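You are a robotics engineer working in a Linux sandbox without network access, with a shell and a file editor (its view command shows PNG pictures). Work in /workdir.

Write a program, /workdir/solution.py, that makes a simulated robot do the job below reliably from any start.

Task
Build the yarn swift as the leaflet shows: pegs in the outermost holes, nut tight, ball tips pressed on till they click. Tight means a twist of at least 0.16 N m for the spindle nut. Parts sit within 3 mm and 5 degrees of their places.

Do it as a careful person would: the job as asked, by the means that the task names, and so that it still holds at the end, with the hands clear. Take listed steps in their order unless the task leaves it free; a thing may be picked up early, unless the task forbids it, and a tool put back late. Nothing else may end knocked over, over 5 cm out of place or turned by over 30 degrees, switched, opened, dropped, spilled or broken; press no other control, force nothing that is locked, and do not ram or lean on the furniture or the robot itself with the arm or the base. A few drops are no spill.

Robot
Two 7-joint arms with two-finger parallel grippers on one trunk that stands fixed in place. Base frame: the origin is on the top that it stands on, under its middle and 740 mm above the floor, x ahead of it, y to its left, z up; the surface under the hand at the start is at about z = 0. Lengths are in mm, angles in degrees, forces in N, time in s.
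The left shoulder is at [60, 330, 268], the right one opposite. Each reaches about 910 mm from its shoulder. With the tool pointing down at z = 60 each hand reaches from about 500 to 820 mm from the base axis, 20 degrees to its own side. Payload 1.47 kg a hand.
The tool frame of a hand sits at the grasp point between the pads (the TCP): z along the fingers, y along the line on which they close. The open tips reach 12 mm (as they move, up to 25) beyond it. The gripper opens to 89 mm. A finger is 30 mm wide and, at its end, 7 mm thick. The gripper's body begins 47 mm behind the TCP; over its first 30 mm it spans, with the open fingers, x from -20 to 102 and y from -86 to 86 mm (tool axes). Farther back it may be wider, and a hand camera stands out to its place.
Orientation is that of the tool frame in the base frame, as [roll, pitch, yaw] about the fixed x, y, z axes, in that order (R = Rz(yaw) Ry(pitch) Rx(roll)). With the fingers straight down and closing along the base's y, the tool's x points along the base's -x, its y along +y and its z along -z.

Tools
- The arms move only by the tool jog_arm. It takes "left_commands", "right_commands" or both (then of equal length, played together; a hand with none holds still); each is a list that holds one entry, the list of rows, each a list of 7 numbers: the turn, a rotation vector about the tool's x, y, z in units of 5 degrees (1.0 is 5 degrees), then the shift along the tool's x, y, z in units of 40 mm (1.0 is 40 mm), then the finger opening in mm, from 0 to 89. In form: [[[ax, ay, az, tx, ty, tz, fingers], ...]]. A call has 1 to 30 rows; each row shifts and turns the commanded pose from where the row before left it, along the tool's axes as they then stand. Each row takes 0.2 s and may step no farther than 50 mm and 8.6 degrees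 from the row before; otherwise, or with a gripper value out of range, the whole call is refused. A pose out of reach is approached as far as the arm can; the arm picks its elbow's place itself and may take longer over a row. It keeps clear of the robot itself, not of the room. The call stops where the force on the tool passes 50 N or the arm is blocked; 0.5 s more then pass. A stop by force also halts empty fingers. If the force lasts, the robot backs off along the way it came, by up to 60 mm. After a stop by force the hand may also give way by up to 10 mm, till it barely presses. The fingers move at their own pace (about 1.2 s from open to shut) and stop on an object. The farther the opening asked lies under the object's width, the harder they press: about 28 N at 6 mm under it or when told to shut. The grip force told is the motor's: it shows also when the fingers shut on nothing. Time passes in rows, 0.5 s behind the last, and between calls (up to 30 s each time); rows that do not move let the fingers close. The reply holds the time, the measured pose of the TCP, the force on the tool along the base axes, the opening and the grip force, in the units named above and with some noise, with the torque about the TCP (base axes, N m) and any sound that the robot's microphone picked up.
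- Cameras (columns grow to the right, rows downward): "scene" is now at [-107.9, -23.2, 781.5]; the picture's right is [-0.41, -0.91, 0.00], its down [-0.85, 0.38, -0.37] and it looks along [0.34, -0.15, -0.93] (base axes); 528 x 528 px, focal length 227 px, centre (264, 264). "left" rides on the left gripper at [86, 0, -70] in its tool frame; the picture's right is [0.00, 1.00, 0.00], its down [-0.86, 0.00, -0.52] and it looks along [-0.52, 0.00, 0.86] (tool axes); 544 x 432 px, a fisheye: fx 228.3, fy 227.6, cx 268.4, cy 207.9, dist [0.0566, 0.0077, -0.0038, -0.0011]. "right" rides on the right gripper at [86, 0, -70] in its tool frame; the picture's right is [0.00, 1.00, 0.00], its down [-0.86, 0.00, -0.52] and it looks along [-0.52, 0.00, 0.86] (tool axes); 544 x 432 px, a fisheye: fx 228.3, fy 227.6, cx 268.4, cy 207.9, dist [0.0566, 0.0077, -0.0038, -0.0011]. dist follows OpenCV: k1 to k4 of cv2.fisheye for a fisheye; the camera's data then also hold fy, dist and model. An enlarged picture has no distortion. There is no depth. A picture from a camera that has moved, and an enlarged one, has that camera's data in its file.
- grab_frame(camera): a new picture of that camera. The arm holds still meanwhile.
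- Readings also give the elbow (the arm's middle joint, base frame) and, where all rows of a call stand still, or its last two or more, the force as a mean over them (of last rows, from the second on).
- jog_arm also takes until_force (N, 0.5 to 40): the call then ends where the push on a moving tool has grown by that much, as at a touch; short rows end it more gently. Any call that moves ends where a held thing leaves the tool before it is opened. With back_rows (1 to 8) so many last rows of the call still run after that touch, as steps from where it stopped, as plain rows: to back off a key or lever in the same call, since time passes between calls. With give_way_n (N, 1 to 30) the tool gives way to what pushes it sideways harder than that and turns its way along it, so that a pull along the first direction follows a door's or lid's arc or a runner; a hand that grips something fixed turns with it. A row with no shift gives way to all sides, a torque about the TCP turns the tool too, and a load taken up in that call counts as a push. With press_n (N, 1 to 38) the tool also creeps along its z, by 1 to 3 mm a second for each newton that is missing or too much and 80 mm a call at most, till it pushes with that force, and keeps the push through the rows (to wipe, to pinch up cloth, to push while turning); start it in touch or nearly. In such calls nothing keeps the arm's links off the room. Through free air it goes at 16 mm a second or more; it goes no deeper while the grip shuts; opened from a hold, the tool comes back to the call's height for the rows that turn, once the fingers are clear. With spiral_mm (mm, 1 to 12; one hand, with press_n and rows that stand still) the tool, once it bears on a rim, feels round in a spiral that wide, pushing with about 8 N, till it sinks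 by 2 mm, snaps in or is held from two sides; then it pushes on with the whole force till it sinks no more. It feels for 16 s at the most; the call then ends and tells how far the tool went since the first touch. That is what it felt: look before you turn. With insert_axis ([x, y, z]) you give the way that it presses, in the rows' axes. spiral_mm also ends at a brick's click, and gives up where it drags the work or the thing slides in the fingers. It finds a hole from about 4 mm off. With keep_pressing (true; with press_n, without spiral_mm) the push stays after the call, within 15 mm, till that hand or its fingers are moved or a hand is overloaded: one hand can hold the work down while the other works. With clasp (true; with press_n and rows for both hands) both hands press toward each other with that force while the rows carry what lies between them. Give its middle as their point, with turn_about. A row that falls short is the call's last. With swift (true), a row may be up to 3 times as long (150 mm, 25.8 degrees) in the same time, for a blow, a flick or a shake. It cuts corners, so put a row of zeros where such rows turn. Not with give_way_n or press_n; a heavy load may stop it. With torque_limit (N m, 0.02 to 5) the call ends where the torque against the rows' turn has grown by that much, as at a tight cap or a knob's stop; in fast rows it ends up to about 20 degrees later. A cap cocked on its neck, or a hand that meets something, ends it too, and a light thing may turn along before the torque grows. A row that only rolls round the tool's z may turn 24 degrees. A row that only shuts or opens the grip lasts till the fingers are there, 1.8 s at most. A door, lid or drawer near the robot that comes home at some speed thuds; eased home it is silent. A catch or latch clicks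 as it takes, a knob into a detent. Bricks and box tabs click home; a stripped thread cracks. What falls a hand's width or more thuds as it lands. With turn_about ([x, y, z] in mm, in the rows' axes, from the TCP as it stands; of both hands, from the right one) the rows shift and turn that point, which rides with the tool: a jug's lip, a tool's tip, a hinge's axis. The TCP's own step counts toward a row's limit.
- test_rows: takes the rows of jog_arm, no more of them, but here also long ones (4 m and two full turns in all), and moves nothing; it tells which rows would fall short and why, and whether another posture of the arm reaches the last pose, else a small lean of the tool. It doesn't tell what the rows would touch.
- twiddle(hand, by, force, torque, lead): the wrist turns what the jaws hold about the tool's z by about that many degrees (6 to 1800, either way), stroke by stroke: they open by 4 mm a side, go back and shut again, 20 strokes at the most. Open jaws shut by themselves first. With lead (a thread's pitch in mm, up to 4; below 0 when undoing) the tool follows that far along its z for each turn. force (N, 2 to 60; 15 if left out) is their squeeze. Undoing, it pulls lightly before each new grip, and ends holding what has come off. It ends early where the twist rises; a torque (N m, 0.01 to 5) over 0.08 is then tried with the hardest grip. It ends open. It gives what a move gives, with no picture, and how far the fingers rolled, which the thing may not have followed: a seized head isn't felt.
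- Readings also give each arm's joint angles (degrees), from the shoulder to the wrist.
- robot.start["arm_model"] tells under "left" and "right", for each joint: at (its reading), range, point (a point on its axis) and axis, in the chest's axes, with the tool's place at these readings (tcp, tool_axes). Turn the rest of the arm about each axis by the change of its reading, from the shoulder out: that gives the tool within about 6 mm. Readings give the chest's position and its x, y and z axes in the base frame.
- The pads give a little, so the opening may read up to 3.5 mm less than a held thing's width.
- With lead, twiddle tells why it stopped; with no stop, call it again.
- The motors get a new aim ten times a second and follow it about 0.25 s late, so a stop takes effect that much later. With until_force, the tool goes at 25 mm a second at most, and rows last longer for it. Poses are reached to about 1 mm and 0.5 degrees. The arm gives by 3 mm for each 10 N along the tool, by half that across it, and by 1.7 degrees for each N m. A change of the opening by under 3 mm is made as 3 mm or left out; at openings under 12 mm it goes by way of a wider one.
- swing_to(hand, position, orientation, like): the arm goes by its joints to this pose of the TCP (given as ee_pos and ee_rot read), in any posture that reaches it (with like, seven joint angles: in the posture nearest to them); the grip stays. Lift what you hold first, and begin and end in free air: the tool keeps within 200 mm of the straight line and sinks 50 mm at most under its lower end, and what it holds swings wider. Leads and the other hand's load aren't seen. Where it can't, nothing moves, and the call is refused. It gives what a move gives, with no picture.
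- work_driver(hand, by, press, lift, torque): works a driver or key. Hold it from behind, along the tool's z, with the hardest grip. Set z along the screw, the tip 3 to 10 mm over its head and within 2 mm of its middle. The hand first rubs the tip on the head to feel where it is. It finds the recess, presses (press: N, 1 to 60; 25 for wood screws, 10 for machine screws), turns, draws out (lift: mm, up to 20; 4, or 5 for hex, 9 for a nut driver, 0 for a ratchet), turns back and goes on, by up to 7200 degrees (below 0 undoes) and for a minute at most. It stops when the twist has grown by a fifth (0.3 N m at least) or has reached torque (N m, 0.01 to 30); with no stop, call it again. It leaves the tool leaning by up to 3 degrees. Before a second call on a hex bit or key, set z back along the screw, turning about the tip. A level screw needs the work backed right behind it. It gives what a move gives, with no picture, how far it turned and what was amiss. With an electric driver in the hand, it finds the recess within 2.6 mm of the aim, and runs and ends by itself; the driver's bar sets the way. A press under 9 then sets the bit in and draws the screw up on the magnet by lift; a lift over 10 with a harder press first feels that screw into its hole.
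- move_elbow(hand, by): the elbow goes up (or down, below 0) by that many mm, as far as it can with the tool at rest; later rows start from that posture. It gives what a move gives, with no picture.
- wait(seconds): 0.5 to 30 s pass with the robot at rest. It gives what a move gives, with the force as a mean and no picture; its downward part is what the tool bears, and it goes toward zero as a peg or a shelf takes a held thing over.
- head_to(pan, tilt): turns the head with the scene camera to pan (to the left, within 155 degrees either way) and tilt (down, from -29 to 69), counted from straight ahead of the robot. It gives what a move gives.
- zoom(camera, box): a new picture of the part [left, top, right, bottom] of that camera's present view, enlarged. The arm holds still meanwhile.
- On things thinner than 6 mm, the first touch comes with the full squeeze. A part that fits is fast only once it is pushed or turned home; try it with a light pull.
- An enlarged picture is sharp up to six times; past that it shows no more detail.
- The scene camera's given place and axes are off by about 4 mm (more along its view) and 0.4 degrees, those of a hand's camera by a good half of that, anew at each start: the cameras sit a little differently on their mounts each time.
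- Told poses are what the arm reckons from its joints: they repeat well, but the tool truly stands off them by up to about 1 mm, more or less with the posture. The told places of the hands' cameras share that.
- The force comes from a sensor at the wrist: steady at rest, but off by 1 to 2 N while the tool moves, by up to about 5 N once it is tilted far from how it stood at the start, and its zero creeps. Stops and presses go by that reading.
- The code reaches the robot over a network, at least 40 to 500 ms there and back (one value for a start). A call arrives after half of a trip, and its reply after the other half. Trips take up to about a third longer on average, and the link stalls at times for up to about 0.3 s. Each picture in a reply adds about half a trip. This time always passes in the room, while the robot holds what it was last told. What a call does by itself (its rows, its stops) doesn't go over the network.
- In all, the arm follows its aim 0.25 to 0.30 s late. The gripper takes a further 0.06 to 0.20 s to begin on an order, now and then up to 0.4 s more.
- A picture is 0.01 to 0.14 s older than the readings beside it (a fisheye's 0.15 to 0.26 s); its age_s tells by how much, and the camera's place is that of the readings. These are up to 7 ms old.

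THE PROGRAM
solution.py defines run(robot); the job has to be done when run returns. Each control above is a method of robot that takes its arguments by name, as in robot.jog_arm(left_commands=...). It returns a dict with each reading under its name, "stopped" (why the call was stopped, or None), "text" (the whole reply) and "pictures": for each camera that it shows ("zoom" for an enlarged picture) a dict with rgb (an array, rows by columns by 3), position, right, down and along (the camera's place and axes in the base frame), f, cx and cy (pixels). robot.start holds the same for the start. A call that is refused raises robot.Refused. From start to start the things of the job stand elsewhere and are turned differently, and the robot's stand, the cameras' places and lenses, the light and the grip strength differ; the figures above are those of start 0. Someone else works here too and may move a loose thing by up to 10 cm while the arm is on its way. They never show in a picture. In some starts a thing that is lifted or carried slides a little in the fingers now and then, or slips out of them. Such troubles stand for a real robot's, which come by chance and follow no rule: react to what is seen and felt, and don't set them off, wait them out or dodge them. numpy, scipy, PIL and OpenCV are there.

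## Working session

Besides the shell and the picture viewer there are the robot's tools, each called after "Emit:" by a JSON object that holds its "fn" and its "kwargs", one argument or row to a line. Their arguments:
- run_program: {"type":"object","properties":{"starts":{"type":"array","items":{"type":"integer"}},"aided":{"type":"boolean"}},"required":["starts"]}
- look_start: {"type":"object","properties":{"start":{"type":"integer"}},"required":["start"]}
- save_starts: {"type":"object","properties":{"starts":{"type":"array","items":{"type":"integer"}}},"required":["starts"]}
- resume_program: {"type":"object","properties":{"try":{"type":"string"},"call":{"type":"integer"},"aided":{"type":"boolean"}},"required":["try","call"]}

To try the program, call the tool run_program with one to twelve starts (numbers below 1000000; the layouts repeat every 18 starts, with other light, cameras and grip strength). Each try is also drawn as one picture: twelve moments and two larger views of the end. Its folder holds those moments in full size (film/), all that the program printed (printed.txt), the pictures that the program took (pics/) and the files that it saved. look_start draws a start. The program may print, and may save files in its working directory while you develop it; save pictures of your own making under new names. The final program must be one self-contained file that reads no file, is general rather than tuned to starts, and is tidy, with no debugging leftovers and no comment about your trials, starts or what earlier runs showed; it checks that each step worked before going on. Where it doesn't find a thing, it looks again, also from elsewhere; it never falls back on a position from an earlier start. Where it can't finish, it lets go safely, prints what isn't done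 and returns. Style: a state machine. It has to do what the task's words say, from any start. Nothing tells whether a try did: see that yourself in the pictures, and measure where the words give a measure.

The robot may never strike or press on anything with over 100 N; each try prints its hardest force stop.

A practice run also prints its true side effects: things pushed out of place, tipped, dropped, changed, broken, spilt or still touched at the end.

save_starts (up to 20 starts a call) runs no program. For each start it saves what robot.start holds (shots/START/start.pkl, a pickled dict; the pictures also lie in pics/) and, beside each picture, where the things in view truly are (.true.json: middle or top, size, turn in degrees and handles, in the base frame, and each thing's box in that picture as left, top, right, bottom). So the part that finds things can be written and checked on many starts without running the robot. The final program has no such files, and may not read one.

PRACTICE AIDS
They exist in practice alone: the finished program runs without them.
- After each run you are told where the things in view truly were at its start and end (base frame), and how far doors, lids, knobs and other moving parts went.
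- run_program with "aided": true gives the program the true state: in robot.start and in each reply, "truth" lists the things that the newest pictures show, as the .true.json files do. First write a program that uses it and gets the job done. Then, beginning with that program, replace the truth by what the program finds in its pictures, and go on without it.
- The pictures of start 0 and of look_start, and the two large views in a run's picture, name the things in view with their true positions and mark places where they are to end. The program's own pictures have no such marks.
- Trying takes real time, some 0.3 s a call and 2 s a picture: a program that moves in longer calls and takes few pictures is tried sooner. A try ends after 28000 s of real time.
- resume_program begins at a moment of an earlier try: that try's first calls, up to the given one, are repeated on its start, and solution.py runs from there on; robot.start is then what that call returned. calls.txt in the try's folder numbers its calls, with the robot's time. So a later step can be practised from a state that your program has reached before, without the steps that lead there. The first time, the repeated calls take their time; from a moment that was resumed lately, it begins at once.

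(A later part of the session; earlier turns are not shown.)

```bash
cd /workdir && wc -l src/*.py && cat src/00_head.py src/10_parts.py
```

```text
  111 src/00_head.py
  140 src/10_parts.py
  303 src/20_vision.py
  232 src/30_arms.py
  207 src/40_room.py
  181 src/50_plan.py
  468 src/60_job.py
 1642 total
"""Builds the yarn swift as its leaflet shows.

Lengths are in mm, angles in degrees, forces in N. A pose is a 4 x 4 matrix. A part's own frame
lies in the middle of its underside (a peg's under its collar), z up and x along a bar.
"""
import math
from collections import namedtuple
from contextlib import suppress
from copy import copy
from itertools import islice, product

import cv2
import numpy as np
from scipy.optimize import least_squares
from scipy.sparse.csgraph import dijkstra
from scipy.spatial.transform import Rotation as Rot


class Trouble(Exception):
    """A step did not go as it should."""


# ---------------------------------------------------------------- geometry

UP = np.array([0., 0., 1.])


def norm(v):
    return np.linalg.norm(v, axis=-1)


def dot(a, b):
    return np.sum(a * b, -1)


def unit(v):
    return v / np.maximum(norm(v), 1e-9)[..., None]


def wrap(deg, period=360.):
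    return (deg + period / 2) % period - period / 2


def flat(deg):
    """Level unit vector(s) at a heading."""
    a = np.radians(deg)
    return np.stack([np.cos(a), np.sin(a), np.zeros_like(a)], -1)


def heading_of(v):
    return np.degrees(np.arctan2(v[..., 1], v[..., 0]))


def frame(place=(0, 0, 0), axes=np.eye(3)):
    place, axes = np.asarray(place, float), np.asarray(axes, float)
    pose = np.zeros(np.broadcast_shapes(place.shape[:-1], axes.shape[:-2]) + (4, 4))
    pose[..., :3, :3], pose[..., :3, 3], pose[..., 3, 3] = axes, place, 1
    return pose


def upright(place, yaw=0.):
    ahead = flat(np.asarray(yaw, float))
    return frame(place, np.stack([ahead, np.cross(UP, ahead), UP + 0 * ahead], -1))


def downward(place, heading, lean=0.):
    """Tool pose: fingers down, the camera toward heading, the wrist leaning that way by lean."""
    heading, lean = np.broadcast_arrays(np.asarray(heading, float), np.radians(lean))
    ahead, c, s = flat(heading), np.cos(lean)[..., None], np.sin(lean)[..., None]
    return frame(place, np.stack([ahead * c - UP * s, flat(heading - 90), -UP * c - ahead * s], -1))


def nudge(six):
    """Pose from a shift and a rotation vector."""
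    return frame(six[:3], Rot.from_rotvec(six[3:], degrees=True).as_matrix())


def shifted(pose, by):
    return frame(pose[..., :3, 3] + by, pose[..., :3, :3])


def raised(pose, by):
    return shifted(pose, UP * by)


def carry(pose, points):
    return np.asarray(points, float) @ pose[:3, :3].T + pose[:3, 3]


def place_of(pose):
    return pose[..., :3, 3]


def yaw_of(pose):
    return heading_of(pose[..., :3, 0])


def tilt_of(pose):
    return math.degrees(math.acos(np.clip(pose[2, 2], -1, 1)))


def turn_between(a, b):
    return Rot.from_matrix(a[:3, :3].T @ b[:3, :3]).as_rotvec(degrees=True)


def between(a, b, share):
    turn = Rot.from_rotvec(turn_between(a, b) * share, degrees=True).as_matrix()
    return frame(place_of(a) + (place_of(b) - place_of(a)) * share, a[:3, :3] @ turn)


inv = np.linalg.inv


# ---------------------------------------------------------------- shapes of the parts

def ring(centre, radius):
    rim = flat(np.linspace(0, 360, int(np.clip(5 * radius, 24, 64)), endpoint=False))
    return np.asarray(centre, float) + radius * rim, np.cross(UP, rim)


def stretch(a, b, spacing=3.):
    a, b = np.asarray(a, float), np.asarray(b, float)
    count = max(2, int(norm(b - a) / spacing))
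    shares = (np.arange(count)[:, None] + .5) / count
    return a + shares * (b - a), np.tile(unit(b - a), (count, 1))


class Drum(namedtuple('Drum', 'z0 r0 z1 r1 rims', defaults=('both',))):
    """A round solid about z; rims names the ends that show as edges."""

    def edges(self, eye):
        found = [ring((0, 0, z), r) for z, r, end in ((self.z0, self.r0, 'bottom'), (self.z1, self.r1, 'top'))
                 if self.rims in ('both', end)]
        grazing = (self.r0 + (self.r1 - self.r0) * (eye[2] - self.z0) / (self.z1 - self.z0)) / max(norm(eye[:2]), 1e-6)
        if abs(grazing) < .9 and self.z1 - self.z0 > 4:
            for side in flat(heading_of(eye) + np.array([1, -1]) * math.degrees(math.acos(grazing))):
                found.append(stretch(side * self.r0 + UP * self.z0, side * self.r1 + UP * self.z1, 2.))
        return found

    def holds(self, p):
        radius = np.interp(p[..., 2], (self.z0, self.z1), (self.r0, self.r1))
        return (p[..., 2] > self.z0) & (p[..., 2] < self.z1) & (norm(p[..., :2]) < radius - .05)


class Globe(namedtuple('Globe', 'z radius')):
    """A ball, cut off at z = 0."""

    def edges(self, eye):
        view = eye - UP * self.z
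        near = self.radius / norm(view)
        across = unit(np.cross(view, [.01, 1, 0]))
        axes = np.stack([across, np.cross(unit(view), across), unit(view)])
        points, tangents = ring((0, 0, self.radius * near), self.radius * math.sqrt(1 - near ** 2))
        points = points @ axes + UP * self.z
        return [(points[points[:, 2] > 0], (tangents @ axes)[points[:, 2] > 0])]

    def holds(self, p):
        return np.zeros(p.shape[:-1], bool)


class Block(namedtuple('Block', 'x0 x1 width z0 z1')):
    """A stretch of a bar."""

    def edges(self, eye):
        half = self.width / 2
        found = [stretch((self.x0, y, z), (self.x1, y, z)) for y in (-half, half) for z in (self.z0, self.z1)]
        return found + [stretch((x, -half, self.z1), (x, half, self.z1), 1.5) for x in (self.x0, self.x1)]

    def holds(self, p):
        return ((p[..., 0] > self.x0) & (p[..., 0] < self.x1) & (abs(p[..., 1]) < self.width / 2)
                & (p[..., 2] > self.z0) & (p[..., 2] < self.z1))


class Bore(namedtuple('Bore', 'x z radius')):
    """The mouth of a hole."""

    def edges(self, eye):
        return [ring((self.x, 0, self.z), self.radius)]

    def holds(self, p):
        return np.zeros(p.shape[:-1], bool)


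class Notch(namedtuple('Notch', 'x width z')):
    """Two edges across a bar, x from its middle."""

    def edges(self, eye):
        return [stretch((x, 3 - self.width / 2, self.z), (x, self.width / 2 - 3, self.z), 1.5) for x in (-self.x, self.x)]

    def holds(self, p):
        return np.zeros(p.shape[:-1], bool)


def bar(length, width, height, notch_up, holes=()):
    """A bar with chamfered edges; its middle hole comes last."""
    end, face, notch, mouth = length / 2, width - .4, width / 2 + .3, width / 2 + 1.8
    holes = [Bore(side * x, height, 5.15) for x in holes for side in (-1, 1)]
    if not notch_up:
        return [Block(-end, end, face, 0, height), *holes, Bore(0, height, 5.15)]
    return [Block(-end, -mouth, face, 0, height), Block(mouth, end, face, 0, height), Notch(notch, width, height - 1.5),
            Block(-notch, notch, face, 0, height / 2), *holes, Bore(0, height / 2, 5.15)]


def bored(height, side, face, hole):
    """The top of a turned part: its chamfer and its countersunk hole."""
    return [Drum(height - 1, side, height, face, 'top'), Bore(0, height, hole + 1), Bore(0, height - 1, hole)]


SPINDLE_TOP = 115.
SPINDLE = [Drum(95, 4.09, SPINDLE_TOP - 1.5, 4.09, 'none'), Drum(SPINDLE_TOP - 1.5, 4.09, SPINDLE_TOP, 3.05, 'top')]
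PEG_TOP, PEG_SHOULDER, PEG_STEM = 102., 90.5, 18.
STUD = [Drum(PEG_SHOULDER, 4, PEG_TOP - 2, 4, 'none'), Drum(PEG_TOP - 2, 4, PEG_TOP, 2.9, 'top')]
PEG_HOLES = (120., 160., 200.)
PEG_RADIUS = PEG_HOLES[-1]
RACK_PLACES = (-84., -28., 28., 84.)

# The room that a thing takes: length, width, lowest and highest z. A round thing has no length.
Kind = namedtuple('Kind', 'patch length width bottom top solids')
KINDS = {
    'base': Kind('foot', 300, 40, 0, 22, bar(300, 40, 22, True)[:-1]),
    'foot': Kind('foot', 300, 40, 0, 22, bar(300, 40, 22, False)),
    'lower arm': Kind('arm', 440, 34, 0, 18, bar(440, 34, 18, True, PEG_HOLES)),
    'upper arm': Kind('arm', 440, 34, 0, 18, bar(440, 34, 18, False, PEG_HOLES)),
    'spacer': Kind('spacer', 0, 45, 0, 40, [Drum(0, 22, 12, 22, 'bottom'), Drum(12, 22, 39, 17.1, 'none')]
                   + bored(40, 17.1, 16.2, 4.5)),
    'washer': Kind('washer', 0, 32, 0, 8, [Drum(0, 16, 7, 16)] + bored(8, 16, 15.55, 4.45)),
    'nut': Kind('nut', 0, 29, 0, 14, bored(14, 14.5, 14.1, 4.3)),
    'ball': Kind('ball', 0, 28, 0, 24, [Globe(10, 13.9)]),
    'peg': Kind('peg', 0, 14, -PEG_STEM, PEG_TOP, [Drum(0, 14.2, 3.8, 14.2), Drum(6, 7, PEG_SHOULDER, 7, 'top'), *STUD]),
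    'rack': Kind('rack', 232, 50, 0, 22, None),
    'leaflet': Kind('leaflet', 430, 10, 0, 263, None),
}
KIT = ('lower arm', 'upper arm', 'base', 'foot', 'leaflet', 'rack', 'spacer', 'nut', *['washer'] * 2, *['ball'] * 4)
# Bars that look alike from afar; the first has its notch up.
TWINS = {'arm': ('lower arm', 'upper arm'), 'foot': ('base', 'foot')}


class Part:
    """A thing of the kit. pose is None while it is missing; misses are the places where it was sought in vain."""

    def __init__(self, name, pose=None):
        self.name, self.pose, self.fitted, self.misses = name, pose, False, []

    @property
    def kind(self):
        return KINDS[self.name]

    def lose(self):
        if self.pose is not None:
            self.misses.append(self.pose)
        self.pose, self.fitted = None, False
```

```bash
cd /workdir && cat src/20_vision.py
```

```text
# ---------------------------------------------------------------- pictures

# Colours as log(R/G), log(G/B) and log(G) against the table's: (middle, spread).
COLOURS = {
    'table': ((0, 0, -.1), (.09, .09, .7)),
    'white': ((.17, .2, .7), (.08, .09, .3)),
    'paper': ((.2, .27, .45), (.08, .1, .35)),
    'pine': ((.32, .48, .5), (.09, .14, .3)),
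    'walnut': ((.42, .32, -.3), (.12, .11, .45)),
    'oak': ((.4, .52, -.15), (.1, .13, .4)),
    'cherry': ((.68, .52, -.4), (.13, .18, .5)),
    'red': ((1.08, .24, -.7), (.22, .14, .6)),
    'brass': ((.45, 1.15, -.1), (.17, .35, .6)),
}
TO_TONES = np.array([[1, 0, 0], [-1, 1, 1], [0, -1, 0]], np.float32)


def sample(image, pixels):
    """The image at pixel places of any shape; NaN outside of it."""
    spots = pixels.reshape(-1, pixels.shape[-2], 2).astype(np.float32)
    found = cv2.remap(image, spots, None, cv2.INTER_LINEAR, borderValue=(np.nan,) * 4)
    return found.reshape(pixels.shape[:-1] + image.shape[2:])


class Picture:
    """A pinhole picture, its camera's told pose and the correction of that pose."""

    def __init__(self, data, mount=np.eye(4), gripper=None):
        self.gripper = gripper
        axes = np.stack([data['right'], data['down'], data['along']], 1)
        self.told = frame(data['position'], Rot.from_matrix(axes).as_matrix())
        self.pose = self.told @ mount
        self.focal, self.centre = data['f'], np.array([data['cx'], data['cy']]) - .5
        self.rgb = np.asarray(data['rgb'], np.float32)

    def project(self, points):
        local = (points - place_of(self.pose)) @ self.pose[:3, :3]
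        return self.focal * local[..., :2] / np.maximum(local[..., 2:], 1e-3) + self.centre

    def scale(self, point):
        """Pixels per mm at a point."""
        return self.focal / ((point - place_of(self.pose)) @ self.pose[:3, 2])

    def hides(self, points):
        """Which points lie behind the fingers or the body of the camera's own gripper."""
        if self.gripper is None:
            return np.zeros(len(points), bool)
        tool, opening, reach = self.gripper
        points, eye = carry(inv(tool), points), carry(inv(tool), place_of(self.pose))
        x, y, z = np.moveaxis(eye + (points - eye)[:, None] * np.linspace(.3, 1, 60)[:, None], -1, 0)
        out = abs(y) - opening / 2
        finger = (abs(x) < 16) & (z < reach + 1) & (out > -.5) & (out < np.interp(z, (-30, -5, reach), (45, 14, 9)))
        return np.any(finger | (x < 21) & (z < -45), 1)

    def tones(self, blur):
        return np.log(cv2.GaussianBlur(self.rgb, (0, 0), blur) + 6) @ TO_TONES

    def table_tone(self):
        """The tone of the blue table top, which serves as the white balance."""
        tones = self.tones(2)[::4, ::4].reshape(-1, 3)
        warmth = tones[:, 0] + tones[:, 1]
        return np.median(tones[warmth < np.percentile(warmth, 8) + .13], 0)

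    def slopes(self, blur):
        """Structure tensor (xx, xy, yy) of the colour, with light and shade counting less."""
        image = np.log(cv2.GaussianBlur(self.rgb, (0, 0), blur) + 20) @ TO_TONES
        image *= np.float32([1, 1, .4]) * blur
        dy, dx = np.gradient(image, axis=(0, 1))
        return np.stack([(dx * dx).sum(2), (dx * dy).sum(2), (dy * dy).sum(2)], 2)


def likeness(tones, *colours):
    """How much each tone looks like one of the colours, from 0 to 1."""
    miss = np.min([np.sum(((tones - COLOURS[c][0]) / COLOURS[c][1]) ** 2, -1) for c in colours], 0)
    return np.nan_to_num(1 / (1 + (miss / 5) ** 3)).astype(np.float32)


# ---------------------------------------------------------------- finding things from afar

# Seen from above at a height: a rectangle, or a disc (no width), of some colours on the table.
# A sighting counts from the least score on.
Patch = namedtuple('Patch', 'colours height length width least')
PATCHES = {
    'foot': Patch(('walnut',), 18, 300, 40, .66),
    'arm': Patch(('pine',), 15, 440, 34, .6),
    'rack': Patch(('oak', 'cherry'), 20, 232, 50, .5),
    'leaflet': Patch(('paper',), 0, 420, 10, .6),
    'spacer': Patch(('cherry',), 20, 40, 0, .6),
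    'washer': Patch(('white',), 6, 32, 0, .75),
    'nut': Patch(('brass',), 8, 26, 0, .55),
    'ball': Patch(('red',), 12, 26, 0, .4),
}
CELL = 2.5
Sighting = namedtuple('Sighting', 'score pose')


def patch_points(kind):
    """Sample points inside a thing's patch and around it."""
    length, width = PATCHES[kind].length, PATCHES[kind].width
    if not width:
        rim = flat(np.arange(0, 360, 22.5))[:, :2]
        return (np.vstack([rim * length * .27, rim * length * .38]),
                np.vstack([rim * (length * .62 + 4), rim * (length * .62 + 8)]))
    along = np.linspace(4 - length / 2, length / 2 - 4, 16)
    ends = [(s * (length / 2 + gap), 0) for s in (1, -1) for gap in (6, 9, 12, 16)]
    if kind == 'leaflet':
        return np.array([(x, 5) for x in along]), np.array([(x, -9) for x in along] + ends)
    inside = [(x, s * (width / 2 - 5)) for x in along for s in (1, -1)]
    return np.array(inside), np.array([(x, s * (width / 2 + 9)) for x in along for s in (1, -1)] + ends)


def sight(picture, kind, count):
    """The best places of a kind of thing in a picture from high up."""
    colours, height, length, width, least = PATCHES[kind]
    eye = place_of(picture.pose)
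    corner = np.array([-300., eye[1] - 700])
    cells = np.stack(np.meshgrid(np.arange(450), np.arange(560), indexing='ij'), -1)
    ground = np.dstack([corner + CELL * cells, np.full(cells.shape[:2], height)])
    tones = sample(picture.tones(.8), picture.project(ground)) - picture.table_tone()
    own = likeness(tones, *colours)
    around = likeness(tones, 'table', *(('cherry',) if kind == 'rack' else ()))
    inside, outside = patch_points(kind)

    def rate(spots, yaws):
        turns = upright((0, 0, 0), yaws)[:, :2, :2] / CELL
        means = [np.nan_to_num(sample(image, (spots[:, None] + points @ turns.transpose(0, 2, 1))[..., ::-1])).mean(1)
                 for image, points in ((own, inside), (around, outside))]
        return means[0] * means[1]

    step = 2 if width else 1
    seeds = np.argwhere(cv2.blur(own, (5, 5))[::step, ::step] > .25)[:30000] * step
    if not len(seeds):
        return []
    yaws = [0] if not width else np.arange(-140, -39, 3) if kind == 'leaflet' else np.arange(0, 180, 3)
    scores = np.array([rate(seeds, np.full(len(seeds), yaw)) for yaw in yaws])
    best, found = scores.max(0), []
    fine = np.stack(np.meshgrid(*[np.linspace(-3, 3, 13)] * 2, np.linspace(-3, 3, 13) if width else [0]), -1)
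    while len(found) < count and best.max() > .15:
        i = best.argmax()
        trials = fine.reshape(-1, 3) + [*seeds[i], yaws[scores[:, i].argmax()]]
        rates = rate(trials[:, :2], trials[:, 2])
        x, y, yaw = trials[rates >= rates.max() * .97].mean(0)
        pose = upright([*(corner + CELL * np.array([x, y])), 0], yaw)
        found.append(Sighting(float(rates.max()), pose))
        local = abs((seeds - [x, y]) * CELL @ pose[:2, :2])
        best[(local[:, 0] < length * .7) & (local[:, 1] < (width or length) * .7)] = 0
    return [s for s in found if s.score > least]


def table_sides(pictures):
    """The y of the table's right and left edge, as far as the pictures show it."""
    ys = np.arange(-1300., 1300, 10)
    ground = np.stack(np.meshgrid(np.arange(0., 700, 10), ys, [0.]), -1)[:, :, 0]
    blue = np.max([likeness(sample(p.tones(.8), p.project(ground)) - p.table_tone(), 'table') for p in pictures], 0)
    rows = ys[np.sum(blue > .6, 1) >= 8]
    if not len(rows):
        raise Trouble('the table is not in view')
    return rows.min(), rows.max()


# ---------------------------------------------------------------- measuring from near by

def outline(solids, pose, eye):
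    """Points on the edges that an eye sees of a body, and their directions, in its own frame."""
    eye = carry(inv(pose), eye)
    points, tangents = (np.vstack(v) for v in zip(*(e for s in solids for e in s.edges(eye))))
    rays = points[:, None] + unit(eye - points)[:, None] * np.geomspace(1.2, 110, 22)[:, None]
    seen = ~np.any([s.holds(rays).any(1) for s in solids], 0)
    return points[seen], tangents[seen]


def edge_strength(slopes, pixels, normals):
    xx, xy, yy = np.moveaxis(sample(slopes, pixels), -1, 0)
    u, v = normals[..., 0], normals[..., 1]
    across = np.maximum(xx * u * u + 2 * xy * u * v + yy * v * v, 0)
    return np.sqrt(across) - np.sqrt(np.maximum(xx + yy - across, 0))


class Trace:
    """A body's outline in one picture, and the picture's edges next to it."""
    MARGIN = 6

    def __init__(self, picture, solids, pose):
        self.picture = picture
        points, tangents = outline(solids, pose, place_of(picture.pose))
        pixels = picture.project(carry(pose, points))
        inside = np.all((pixels > self.MARGIN) & (pixels < len(picture.rgb) - self.MARGIN), 1)
        inside &= ~picture.hides(carry(pose, points))
        self.points, self.pixels = points[inside], pixels[inside]
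        ahead = picture.project(carry(pose, self.points + .1 * tangents[inside])) - self.pixels
        self.normals = unit(ahead[:, ::-1] * [1, -1])
        self.scale = picture.scale(carry(pose, self.points))

    def snap(self, slopes, span):
        """Takes for each point the strongest edge within span mm across the outline."""
        offsets = np.linspace(-span, span, 33)
        steps = self.normals[:, None] * (self.scale[:, None] * offsets)[..., None]
        strength = np.nan_to_num(edge_strength(slopes, self.pixels[:, None] + steps, self.normals[:, None]))
        peaks = np.zeros_like(strength)
        middle = strength[:, 1:-1]
        peaks[:, 1:-1] = middle * ((middle >= strength[:, 2:]) & (middle >= strength[:, :-2]))
        rows, best = np.arange(len(peaks)), (peaks * (1 - .6 * (offsets / span) ** 2)).argmax(1)
        self.edges = self.pixels + steps[rows, best]
        self.weights = np.clip(peaks[rows, best] / .02 - .2, 0, 1)

    def misses(self, pose):
        pixels = self.picture.project(carry(pose, self.points))
        return np.sum((pixels - self.edges) * self.normals, 1) / self.scale


Fit = namedtuple('Fit', 'pose support traces')


def fit(pictures, solids, guess, spread, search):
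    """Lays a body's outline on the edges in the pictures.

    spread tells how far the pose may be off, as shift and turn in the guess's own axes. The
    shifts up to search (by axis) are tried out first. support is the share of the outline found.
    """
    spread, six = np.array(spread, float), np.zeros(6)
    free = spread > 0
    traces = [Trace(p, solids, guess) for p in pictures]
    if min(len(t.points) for t in traces) < 12:
        return Fit(guess, 0., traces)
    step = max(.5, max(search) / 20)
    grid = np.stack(np.meshgrid(*[np.arange(-(s // step), s // step + 1) * step for s in search]), -1).reshape(-1, 3)
    score = 0
    for t in traces:
        few = slice(None, None, 1 + len(t.points) // 250)
        pixels = t.picture.project(carry(guess, t.points[few] + grid[:, None]))
        blur = max(1.2, .8 * step * np.median(t.scale))
        strength = np.nan_to_num(edge_strength(t.picture.slopes(blur), pixels, t.normals[few]))
        score = score + (strength / (abs(strength) + .04)).mean(1)
    six[:3] = grid[np.argmax(score)]
    slopes = [p.slopes(1.5) for p in pictures]

    def pose_at(values):
        six[free] = values
        return guess @ nudge(six)

    def residuals(values):
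        pose = pose_at(values)
        return np.concatenate([t.weights * t.misses(pose) for t in traces] + [.25 * values / spread[free]])

    pose = guess @ nudge(six)
    for span in (2.5, 1.6, 1., .7):
        traces = [Trace(p, solids, pose) for p in pictures]
        if min(len(t.points) for t in traces) < 12:
            return Fit(guess, 0., traces)
        for t, s in zip(traces, slopes):
            t.snap(s, span)
        pose = pose_at(least_squares(residuals, six[free], loss='cauchy', f_scale=span / 4, max_nfev=12).x)
    support = min(np.mean(t.weights * (abs(t.misses(pose)) < .5)) for t in traces)
    return Fit(pose, float(support), traces)


def shows(picture, solids, pose):
    """The share of a body's outline that the picture shows at a pose."""
    trace = Trace(picture, solids, pose)
    if len(trace.points) < 12:
        return 0.
    trace.snap(picture.slopes(1.5), 1.5)
    return float(np.mean(trace.weights * (abs(trace.misses(pose)) < 1.2)))


def best_turn(picture, solids, pose, span):
    """The pose, turned about its z by up to span, at which a body's outline lies best on the picture's edges."""
    slopes, poses = picture.slopes(3), pose @ upright((0, 0, 0), np.arange(-span, span + .1, .75))

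    def score(trial):
        trace = Trace(picture, solids, trial)
        if len(trace.points) < 12:
            return -1
        strength = np.nan_to_num(edge_strength(slopes, trace.pixels[None], trace.normals))
        return np.mean(strength / (abs(strength) + .04))

    return max(poses, key=score)


def fit_mount(pictures, solids, guess):
    """Corrects a camera's place on its hand from pictures of one body: the correction and the body's pose."""
    spread = np.array([2.5] * 3 + [.25] * 3 + [30, 30, .3, 5])
    values = np.zeros(10)

    def pose_at(v):
        for picture in pictures:
            picture.pose = picture.told @ nudge(v[:6])
        return guess @ upright(v[6:9], v[9])

    def residuals(v):
        pose = pose_at(v)
        return np.concatenate([t.weights * t.misses(pose) for t in traces] + [.5 * v / spread])

    for search in (10, 2):
        pose = pose_at(values)
        fits = [fit([p], solids, pose, (5, 5, 1.5, 0, 0, 2), (search, search, 0)) for p in pictures]
        traces = [f.traces[0] for f in fits if f.support > .35]
        if len(traces) < 3:
            raise Trouble('the spindle is not seen well enough to check the camera')
        values = least_squares(residuals, values, loss='soft_l1', f_scale=.25, max_nfev=30).x
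    return nudge(values[:6]), pose_at(values)
```

```bash
cd /workdir && cat src/30_arms.py src/40_room.py
```

```text
# ---------------------------------------------------------------- the arms

class Chain:
    """One arm's joints, built from the model that the robot gives."""

    def __init__(self, model, chest):
        self.at = np.array(model['at'])
        self.limits = np.array(model['range'])
        self.points = np.array(model['point']) + chest
        self.axes = unit(np.array(model['axis']))
        self.tcp = np.array(model['tcp']) + chest
        self.tool = Rot.from_matrix(np.array(model['tool_axes']).T).as_matrix()
        self.shoulder = self.points[0]
        points, axes, tool = (v[0] for v in self.forward(np.zeros((1, 7))))
        self.signs = np.sign([axes[0, 2], axes[4, 2], axes[6, 2]])
        self.upper, self.fore = points[3] - points[1], points[4] - points[3]
        self.wrist = place_of(tool) - points[4]

    def forward(self, q):
        """Joint points, joint axes and tool poses for rows of joint angles."""
        turn, shift = np.tile(np.eye(3), (len(q), 1, 1)), np.zeros((len(q), 3))
        points, axes = [], []
        for j in range(7):
            points.append(turn @ self.points[j] + shift)
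            axes.append(turn @ self.axes[j])
            step = Rot.from_rotvec(np.outer(q[:, j] - self.at[j], self.axes[j]), degrees=True)
            turn = turn @ step.as_matrix()
            shift = points[-1] - turn @ self.points[j]
        return np.stack(points, 1), np.stack(axes, 1), frame(turn @ self.tcp + shift, turn @ self.tool)

    def inverse(self, poses):
        """Joint angles with the elbow upright for tool poses, and which of them are in reach."""
        poses = np.reshape(poses, (-1, 4, 4))
        z = poses[:, :3, 2]
        upper, fore = norm(self.upper), norm(self.fore)
        hub = place_of(poses) - self.wrist[2] * z - self.shoulder
        out = unit(hub * [1, 1, 0])
        side = unit(out - z * dot(out, z)[:, None])
        for _ in range(8):
            wrist = hub + self.wrist[0] * side
            ahead, span = np.sign(dot(wrist, out)), np.maximum(norm(wrist), 1.)
            azimuth = heading_of(wrist * ahead[:, None])
            rise = np.arctan2(norm(wrist[:, :2]) * ahead, wrist[:, 2])
            a, b = (np.arccos(np.clip((m * m + span ** 2 - n * n) / (2 * m * span), -1, 1))
                    for m, n in ((upper, fore), (fore, upper)))
            pitch = rise + b - math.atan2(self.fore[0], self.fore[2])
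            axis = flat(azimuth) * np.sin(pitch)[:, None] + UP * np.cos(pitch)[:, None]
            normal = flat(azimuth + 90)
            hinge = np.cross(axis, z)
            hinge = unit(hinge * np.sign(dot(hinge, normal))[:, None] + 1e-3 * normal)
            before, side = side, unit(np.cross(z, hinge))

        def angle(start, end, about):
            return np.degrees(np.arctan2(dot(np.cross(start, end), about), dot(start, end)))

        shoulder = np.degrees(rise - a - math.atan2(self.upper[0], self.upper[2]))
        q = np.stack([azimuth * self.signs[0], shoulder, 0 * azimuth, np.degrees(pitch) - shoulder,
                      angle(normal, hinge, axis) * self.signs[1], angle(axis, z, hinge),
                      angle(side, poses[:, :3, 0], z) * self.signs[2]], 1)
        ok = (span < upper + fore - 12) & (span > 90) & (norm(side - before) < .01)
        ok &= np.all((q > self.limits[:, 0] + 4) & (q < self.limits[:, 1] - 4), 1)
        return q, ok


SHUT_TIP = 24.3


def tip_reach(opening):
    """How far the fingertips stand beyond the TCP."""
    return float(np.interp(opening, (22, 32, 45, 60, 75, 89), (25, 24.7, 23.5, 20.9, 17, 12)))


class Hand:
    """An arm with its gripper and camera. aim is the pose that the motors were last given."""

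    def __init__(self, robot, name, readings):
        self.robot, self.name, self.readings = robot, name, readings
        self.chain = Chain(robot.start['arm_model'][name], np.array(robot.start['chest position']))
        lens = robot.start['pictures'][name]
        self.eye = inv(self.pose) @ Picture(lens).told
        self.lens = np.array([[lens['f'], 0, lens['cx']], [0, lens['fy'], lens['cy']], [0, 0, 1]])
        self.distortion, self.picture_size = np.array(lens['dist'], float), lens['rgb'].shape[1::-1]
        self.mount = np.eye(4)
        self.aim, self.opening = self.pose, min(self.width, 89.)
        self.load, self.load_pose = None, None

    def reading(self, what):
        return np.array(self.readings[f'{self.name}_{what}'], float)

    @property
    def pose(self):
        return frame(self.reading('ee_pos'), Rot.from_euler('xyz', self.reading('ee_rot'), degrees=True).as_matrix())

    @property
    def joints(self):
        return self.reading('joint angles')

    @property
    def width(self):
        return float(self.reading('width'))

    @property
    def thrust(self):
        """How hard the hand presses down."""
        return float(self.reading('contact_force')[2])

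    @property
    def clicked(self):
        heard = self.readings['text'].partition('heard:')[2]
        return 'snap' in heard or 'click' in heard

    @property
    def holding(self):
        return self.load is not None and self.width > 3 and self.reading('finger_force') > 10

    def call(self, control, **arguments):
        try:
            reply = getattr(self.robot, control)(**arguments)
        except self.robot.Refused as refusal:
            raise Trouble(f'{control} was refused: {refusal}') from refusal
        self.readings.update({key: value for key, value in reply.items() if key != 'pictures'})
        return reply

    def jog(self, poses, **options):
        """One row to each of the poses. Tells why the call stopped early, if it did."""
        rows = [[*(turn_between(a, b) / 5), *(place_of(inv(a) @ b) / 40), self.opening]
                for a, b in zip([self.aim, *poses], poses)]
        stopped = self.call('jog_arm', **{f'{self.name}_commands': [np.array(rows).tolist()]}, **options)['stopped']
        if 'press_n' in options:
            self.aim = self.pose
        elif stopped:
            way = unit(place_of(poses[-1]) - place_of(self.aim))
            self.aim = shifted(self.aim, way * dot(way, place_of(self.pose) - place_of(self.aim)))
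        else:
            self.aim = poses[-1]
        if norm(place_of(self.aim) - place_of(self.pose)) > 8 + .6 * norm(self.reading('contact_force')):
            self.aim = self.pose
            return stopped or 'fell short'
        return stopped

    def glide(self, goal, step=30., **options):
        """Moves in a straight line, by step mm a row. Tells why it stopped early, if it did."""
        count = math.ceil(max(norm(place_of(goal) - place_of(self.aim)) / step,
                              norm(turn_between(self.aim, goal)) / min(step / 2, 7), 1e-3))
        poses = [between(self.aim, goal, (k + 1) / count) for k in range(count)]
        for first in range(0, count, 30):
            stopped = self.jog(poses[first:first + 30], **options)
            if stopped:
                return stopped
        return None

    def move(self, goal, step=30., **options):
        stopped = self.glide(goal, step, **options)
        if stopped:
            raise Trouble(f'the {self.name} hand was stopped: {stopped}')

    def home_in(self, goal, tolerance=.35):
        """Comes down on a pose, again and again with the miss taken out, as the joints have play."""
        aim = goal
        for _ in range(3):
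            self.move(raised(aim, 8))
            self.jog([raised(aim, 4), aim])
            miss = place_of(goal) - place_of(self.pose)
            if norm(miss[:2]) < tolerance:
                break
            aim = shifted(aim, .7 * miss)

    def swing(self, goal, joints):
        angles = Rot.from_matrix(goal[:3, :3]).as_euler('xyz', degrees=True)
        stopped = self.call('swing_to', hand=self.name, position=place_of(goal).tolist(),
                            orientation=angles.tolist(), like=joints.tolist())['stopped']
        self.aim = self.pose if stopped else goal
        if stopped:
            raise Trouble(f'the {self.name} arm was stopped: {stopped}')

    def set_fingers(self, opening):
        self.opening = float(np.clip(opening, 0, 89))
        for _ in range(3):
            before = self.width
            self.jog([self.aim] * 2)
            if abs(self.width - self.opening) < 2 or abs(self.width - before) < .5 or self.reading('finger_force') > 15:
                break

    def look(self, point, radius):
        """An enlarged picture of what lies within radius of a point."""
        local = carry(inv(self.pose @ self.eye), point)
        middle = cv2.fisheye.distortPoints(local[None, None, :2] / max(local[2], 1.), self.lens, self.distortion)[0, 0]
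        half = int(np.clip(self.lens[0, 0] * radius / norm(local), 36, 140))
        corner = np.clip(middle - half, 0, np.array(self.picture_size) - 2 * half).astype(int)
        return self.zoom([*corner.tolist(), *(corner + 2 * half).tolist()])

    def zoom(self, box):
        data = self.call('zoom', camera=self.name, box=box)['pictures']['zoom']
        return Picture(data, self.mount, (self.pose, self.width, tip_reach(self.width)))


class Push:
    """A push at the end of an arm. The cross tips on its spindle under it, so the hand follows that arc.

    seat is the tool's pose with the part home and the cross level; height tells how far the part is from home.
    """
    PLAY, SLACK, GIVE = 4.3, .7, .11

    def __init__(self, hand, hub, seat, height):
        out = unit((place_of(seat) - hub) * [1, 1, 0])
        self.hand, self.seat, self.pivot, self.axis = hand, seat, hub + 10 * out, np.cross(UP, out)
        self.rest, self.lead, self.clicked = hand.thrust, UP * height, False
        self.follow([self.tipped(shifted(seat, self.lead), angle) for angle in np.linspace(0, self.PLAY, 10)])

    def tipped(self, pose, angle):
        return frame(self.pivot) @ nudge([0, 0, 0, *(self.axis * angle)]) @ frame(-self.pivot) @ pose

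    def follow(self, poses):
        stopped = self.hand.jog(poses)
        if stopped:
            raise Trouble(f'the push was stopped: {stopped}')
        self.clicked |= self.hand.clicked
        self.force = self.hand.thrust - self.rest
        self.angle = self.PLAY + self.SLACK + self.GIVE * self.force
        *self.drift, self.height = place_of(self.tipped(self.hand.pose, -self.angle)) - place_of(self.seat)

    def deepen(self, by):
        self.lead = self.lead - [*(.4 * np.array(self.drift)), by]
        self.follow([self.tipped(shifted(self.seat, self.lead + UP * left), self.angle) for left in (by / 2, 0)])

    def ease_off(self):
        """Takes the force off and lets the cross come back level."""
        slack = UP * self.height
        self.hand.jog([self.tipped(shifted(self.seat, slack + (self.lead - slack) * max(2 * share - 1, 0)), self.angle * share)
                       for share in np.linspace(1, 0, 12)])


# ---------------------------------------------------------------- keeping clear of things

# A box about a pose; radius rounds its upright edges outward and pad all of them.
Obstacle = namedtuple('Obstacle', 'pose half radius pad', defaults=(0., 0.))
TABLE_NEAR, TABLE_FAR, WALL_GAP = -45., 750., 85.
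LEAFLET_SLANT, LEAFLET_LEAN = 305., 30.


def post(x, y, radius, bottom, top):
    return Obstacle(frame((x, y, (bottom + top) / 2)), (0, 0, (top - bottom) / 2), radius)


MAST = [post(0, 0, 52, 0, 98), Obstacle(nudge([-72, 0, 450, 0, -4.6, 0]), (0, 0, 380), 34.)]


def obstacles_of(name, pose):
    kind = KINDS[name]
    if name == 'leaflet':
        sheet = pose @ nudge([0, 0, 0, -LEAFLET_LEAN, 0, 0]) @ frame((0, 0, LEAFLET_SLANT / 2))
        return [Obstacle(sheet, (kind.length / 2, 2, LEAFLET_SLANT / 2)),
                Obstacle(pose @ frame((0, 230, kind.top / 2)), (kind.length / 2, 80, kind.top / 2))]
    middle, half = pose @ frame((0, 0, (kind.bottom + kind.top) / 2)), (kind.top - kind.bottom) / 2
    if not kind.length:
        return [Obstacle(middle, (0, 0, half), kind.width / 2)]
    found = [Obstacle(middle, (kind.length / 2, kind.width / 2, half))]
    if name == 'base':
        found.append(Obstacle(pose @ frame((0, 0, SPINDLE_TOP / 2)), (0, 0, SPINDLE_TOP / 2), 4.))
    return found


def gaps(obstacles, balls):
    """The least distance between the obstacles and each row of balls (x, y, z, radius)."""
    centres = balls[..., :3].reshape(-1, 3).T
    least = np.full(centres.shape[1], 999.)
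    for o in obstacles:
        x, y, z = abs(o.pose[:3, :3].T @ (centres - place_of(o.pose)[:, None])) - np.reshape(o.half, (3, 1))
        side = np.sqrt(np.maximum(x, 0) ** 2 + np.maximum(y, 0) ** 2) + np.minimum(np.maximum(x, y), 0) - o.radius
        gap = np.sqrt(np.maximum(side, 0) ** 2 + np.maximum(z, 0) ** 2) + np.minimum(np.maximum(side, z), 0)
        least = np.minimum(least, gap - o.pad)
    return (least.reshape(balls.shape[:-1]) - balls[..., 3]).min(-1)


def placed(poses, balls):
    """Balls given in a frame, at each of that frame's poses."""
    centres = balls[:, :3] @ np.swapaxes(poses[..., :3, :3], -1, -2) + place_of(poses)[..., None, :]
    return np.concatenate([centres, np.broadcast_to(balls[:, 3:], centres.shape[:-1] + (1,))], -1)


def part_balls(name):
    kind = KINDS[name]
    if kind.length:
        end = (kind.length - kind.width) / 2 + 4
        return np.array([(x, 0, kind.top / 2, kind.width / 2) for x in np.linspace(-end, end, int(end / 10))])
    heights = np.arange(kind.bottom + 7, kind.top, 14) if name == 'peg' else [kind.top / 2]
    return np.array([(0, 0, z, kind.width / 2) for z in heights])


def gripper_balls(opening):
    pad, tip, knuckle = opening / 2, tip_reach(opening), 33 + .43 * opening
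    half = [(x, pad + 3.5, tip - 4, 4) for x in (-11, 0, 11)]
    half += [(x, pad + 6, tip - back, 6.5) for x in (-9, 9) for back in (15, 27)]
    half += [(0, pad + 16, -14, 15), (0, knuckle, -34, 16), (0, 28, -64, 20), (0, 16, -112, 34), (-34, 8, -92, 20)]
    middle = [(0, 0, -66, 19), (50, 0, -80, 18), (86, 0, -72, 20), (0, 0, -160, 44)]
    return np.array(half + [(x, -y, z, r) for x, y, z, r in half] + middle)


def arm_balls(chain, q):
    """Balls along the upper arm and along the rest of the arm, and the tool's poses."""
    points, axes, tool = chain.forward(q)
    shoulder, top, elbow, wrist, hub = (points[:, j] for j in (1, 2, 3, 4, 6))
    fore = unit(axes[:, 4] * np.sign(dot(axes[:, 4], wrist - elbow))[:, None])

    def stack(*balls):
        return np.stack([np.c_[centre, np.full(len(q), radius)] for centre, radius in balls], 1)

    upper = stack((shoulder, 68), *((shoulder + (top - shoulder) * share, 62) for share in (.25, .5, .75)))
    rest = stack((elbow, 80), *((wrist - fore * back, 56) for back in (280, 210, 140, 70)), (wrist, 60),
                 (hub, 44), (hub - tool[:, :3, 2] * 50, 48), (hub - tool[:, :3, 2] * 97, 56))
    return upper, rest, tool


class Room:
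    """What stands where, and ways for the arms between it."""
    MARGIN = 25.

    def __init__(self, hands, table_sides):
        self.hands, self.table_sides = hands, table_sides
        self.parts = [Part(name) for name in KIT]

    def named(self, *names):
        return [part for part in self.parts if part.name in names]

    def missing(self):
        return [part for part in self.parts if part.pose is None]

    def shapes(self, parts):
        return [o for part in parts if part.pose is not None for o in obstacles_of(part.name, part.pose)]

    def take_stock(self, pictures):
        """Looks for the missing parts in pictures from high up."""
        seen = {}
        for part in self.missing():
            patch = part.kind.patch
            same = [other for other in self.parts if other.kind.patch == patch]
            if patch not in seen:
                mounted = self.shapes(other for other in same if other.fitted)
                seen[patch] = [s for picture in pictures for s in sight(picture, patch, len(same) + 2) if gaps(
                    mounted, np.linspace([*place_of(s.pose), 6], [*place_of(picture.pose), 6], 60)) > 0]
            taken = MAST + self.columns() + self.shapes(self.parts)
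            free = [s for s in seen[patch] if gaps(taken, np.array([[*place_of(s.pose)[:2], 3, 6]])) > 0]
            if free:
                self.put(part, max(free, key=lambda s: s.score - .1 * sum(
                    norm(place_of(s.pose - miss)) < 15 for miss in part.misses)).pose)

    def put(self, part, pose):
        """Notes where a part was found. The rack takes its pegs along."""
        if part.name == 'rack' and part.misses:
            before = part.misses[-1]
            pose = upright(place_of(pose), yaw_of(before) + wrap(yaw_of(pose) - yaw_of(before), 180))
            for peg in self.racked():
                peg.pose = pose @ inv(before) @ peg.pose
        elif part.name == 'rack':
            self.parts += [Part('peg', pose @ frame((x, 0, part.kind.top))) for x in RACK_PLACES]
        part.pose = pose

    def racked(self):
        return [peg for peg in self.named('peg') if not peg.fitted and peg.pose is not None and tilt_of(peg.pose) < 10]

    def walls(self):
        return [Obstacle(frame((0, self.table_sides[0] - WALL_GAP - 500, 0)), (2000, 500, 2000)),
                Obstacle(frame((TABLE_FAR + WALL_GAP + 500, 0, 0)), (500, 2000, 2000))]

    def columns(self):
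        return [post(*hand.chain.shoulder[:2], 64, 0, 290) for hand in self.hands]

    def obstacles(self, hand, without=()):
        """Everything that a hand's arm has to keep clear of, but the table."""
        found = self.walls() + MAST + self.columns()
        for other in self.hands:
            if other is not hand:
                upper, rest, tool = arm_balls(other.chain, other.joints[None])
                balls = np.vstack([upper[0], rest[0], placed(tool[0], gripper_balls(other.opening)[-8:])])
                found += [Obstacle(frame(ball[:3]), (0, 0, 0), 0., ball[3] + 15) for ball in balls]
        return found + self.shapes(part for part in self.parts if part is not hand.load and part not in without)

    def clearance(self, hand, q, obstacles, tool_balls):
        """How far the arm, with these balls at its tool, keeps from the obstacles and from itself."""
        upper, rest, tool = arm_balls(hand.chain, q)
        carried = placed(tool, tool_balls)
        apart = norm(carried[:, :, None, :3] - upper[:, None, :, :3]) - carried[:, :, None, 3] - upper[:, None, :, 3]
        return np.minimum.reduce([gaps(obstacles, np.hstack([rest, carried])), apart.min((1, 2)),
                                  gaps(self.walls(), upper) + self.MARGIN])

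    def route(self, hand, start, goal, obstacles, tool_balls):
        """Joint angles to swing through, one after the other, from start to goal; or None."""
        obstacles = obstacles + [Obstacle(frame((0, 0, -500)), (2000, 2000, 500))]
        ends = hand.chain.forward(np.stack([start, goal]))[2]
        vias = [raised(end, by) for end in ends for by in (40, 90, 150, 220)]
        foot = hand.chain.shoulder * [1, 1, 0]
        for share in (0, .5, 1):
            pose = hand.chain.forward((start + (goal - start) * share)[None])[2][0]
            out = unit(place_of(pose) * [1, 1, 0] - foot)
            vias += [frame(foot + out * radius + UP * z, pose[:3, :3])
                     for radius in (240, 340, 440) for z in (200, 290, 380)]
        q, ok = hand.chain.inverse(np.array(vias))
        q = q[ok]
        nodes = np.vstack([start, goal, q[self.clearance(hand, q, obstacles, tool_balls) > self.MARGIN]])
        allowed = np.minimum(self.clearance(hand, nodes, obstacles, tool_balls) - 3, self.MARGIN)
        cost = norm((nodes[:, None] - nodes) * [1, 1, 1, .7, .3, .3, .3]) + 25
        clear = set()
        while True:
            before = dijkstra(cost, indices=0, return_predecessors=True)[1]
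            if before[1] < 0:
                return None
            path = [1]
            while path[0]:
                path.insert(0, before[path[0]])
            for a, b in set(zip(path, path[1:])) - clear:
                shares = np.linspace(0, 1, 6 + int(abs(nodes[b] - nodes[a]).max() / 2))
                line = nodes[a] + shares[:, None] * (nodes[b] - nodes[a])
                gone = np.r_[0, np.cumsum(norm(np.diff(place_of(hand.chain.forward(line)[2]), axis=0)))]
                needed = np.minimum(np.minimum(allowed[a] + .1 * gone, allowed[b] + .1 * (gone[-1] - gone)), self.MARGIN)
                if np.any(self.clearance(hand, line, obstacles, tool_balls) < needed):
                    cost[a, b] = cost[b, a] = 0
                    break
                clear.add((a, b))
            else:
                return nodes[path[1:]]

    def travel(self, hand, goal):
        """Swings a hand, with what it holds, to a pose in free air."""
        q, ok = hand.chain.inverse(goal)
        balls = gripper_balls(hand.width)
        if hand.load:
            balls = np.vstack([balls, placed(hand.load_pose, part_balls(hand.load.name))])
        path = self.route(hand, hand.joints, q[0], self.obstacles(hand), balls) if ok[0] else None
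        if path is None:
            raise Trouble(f'the {hand.name} hand has no free way to {place_of(goal).round()}')
        stops = []
        for a, b in zip([hand.joints, *path], path):
            count = 1 + int(abs(b - a)[0] / 75)
            stops += [a + (b - a) * (k + 1) / count for k in range(count)]
        for joints in stops[:-1]:
            hand.swing(hand.chain.forward(joints[None])[2][0], joints)
        hand.swing(goal, stops[-1])
```

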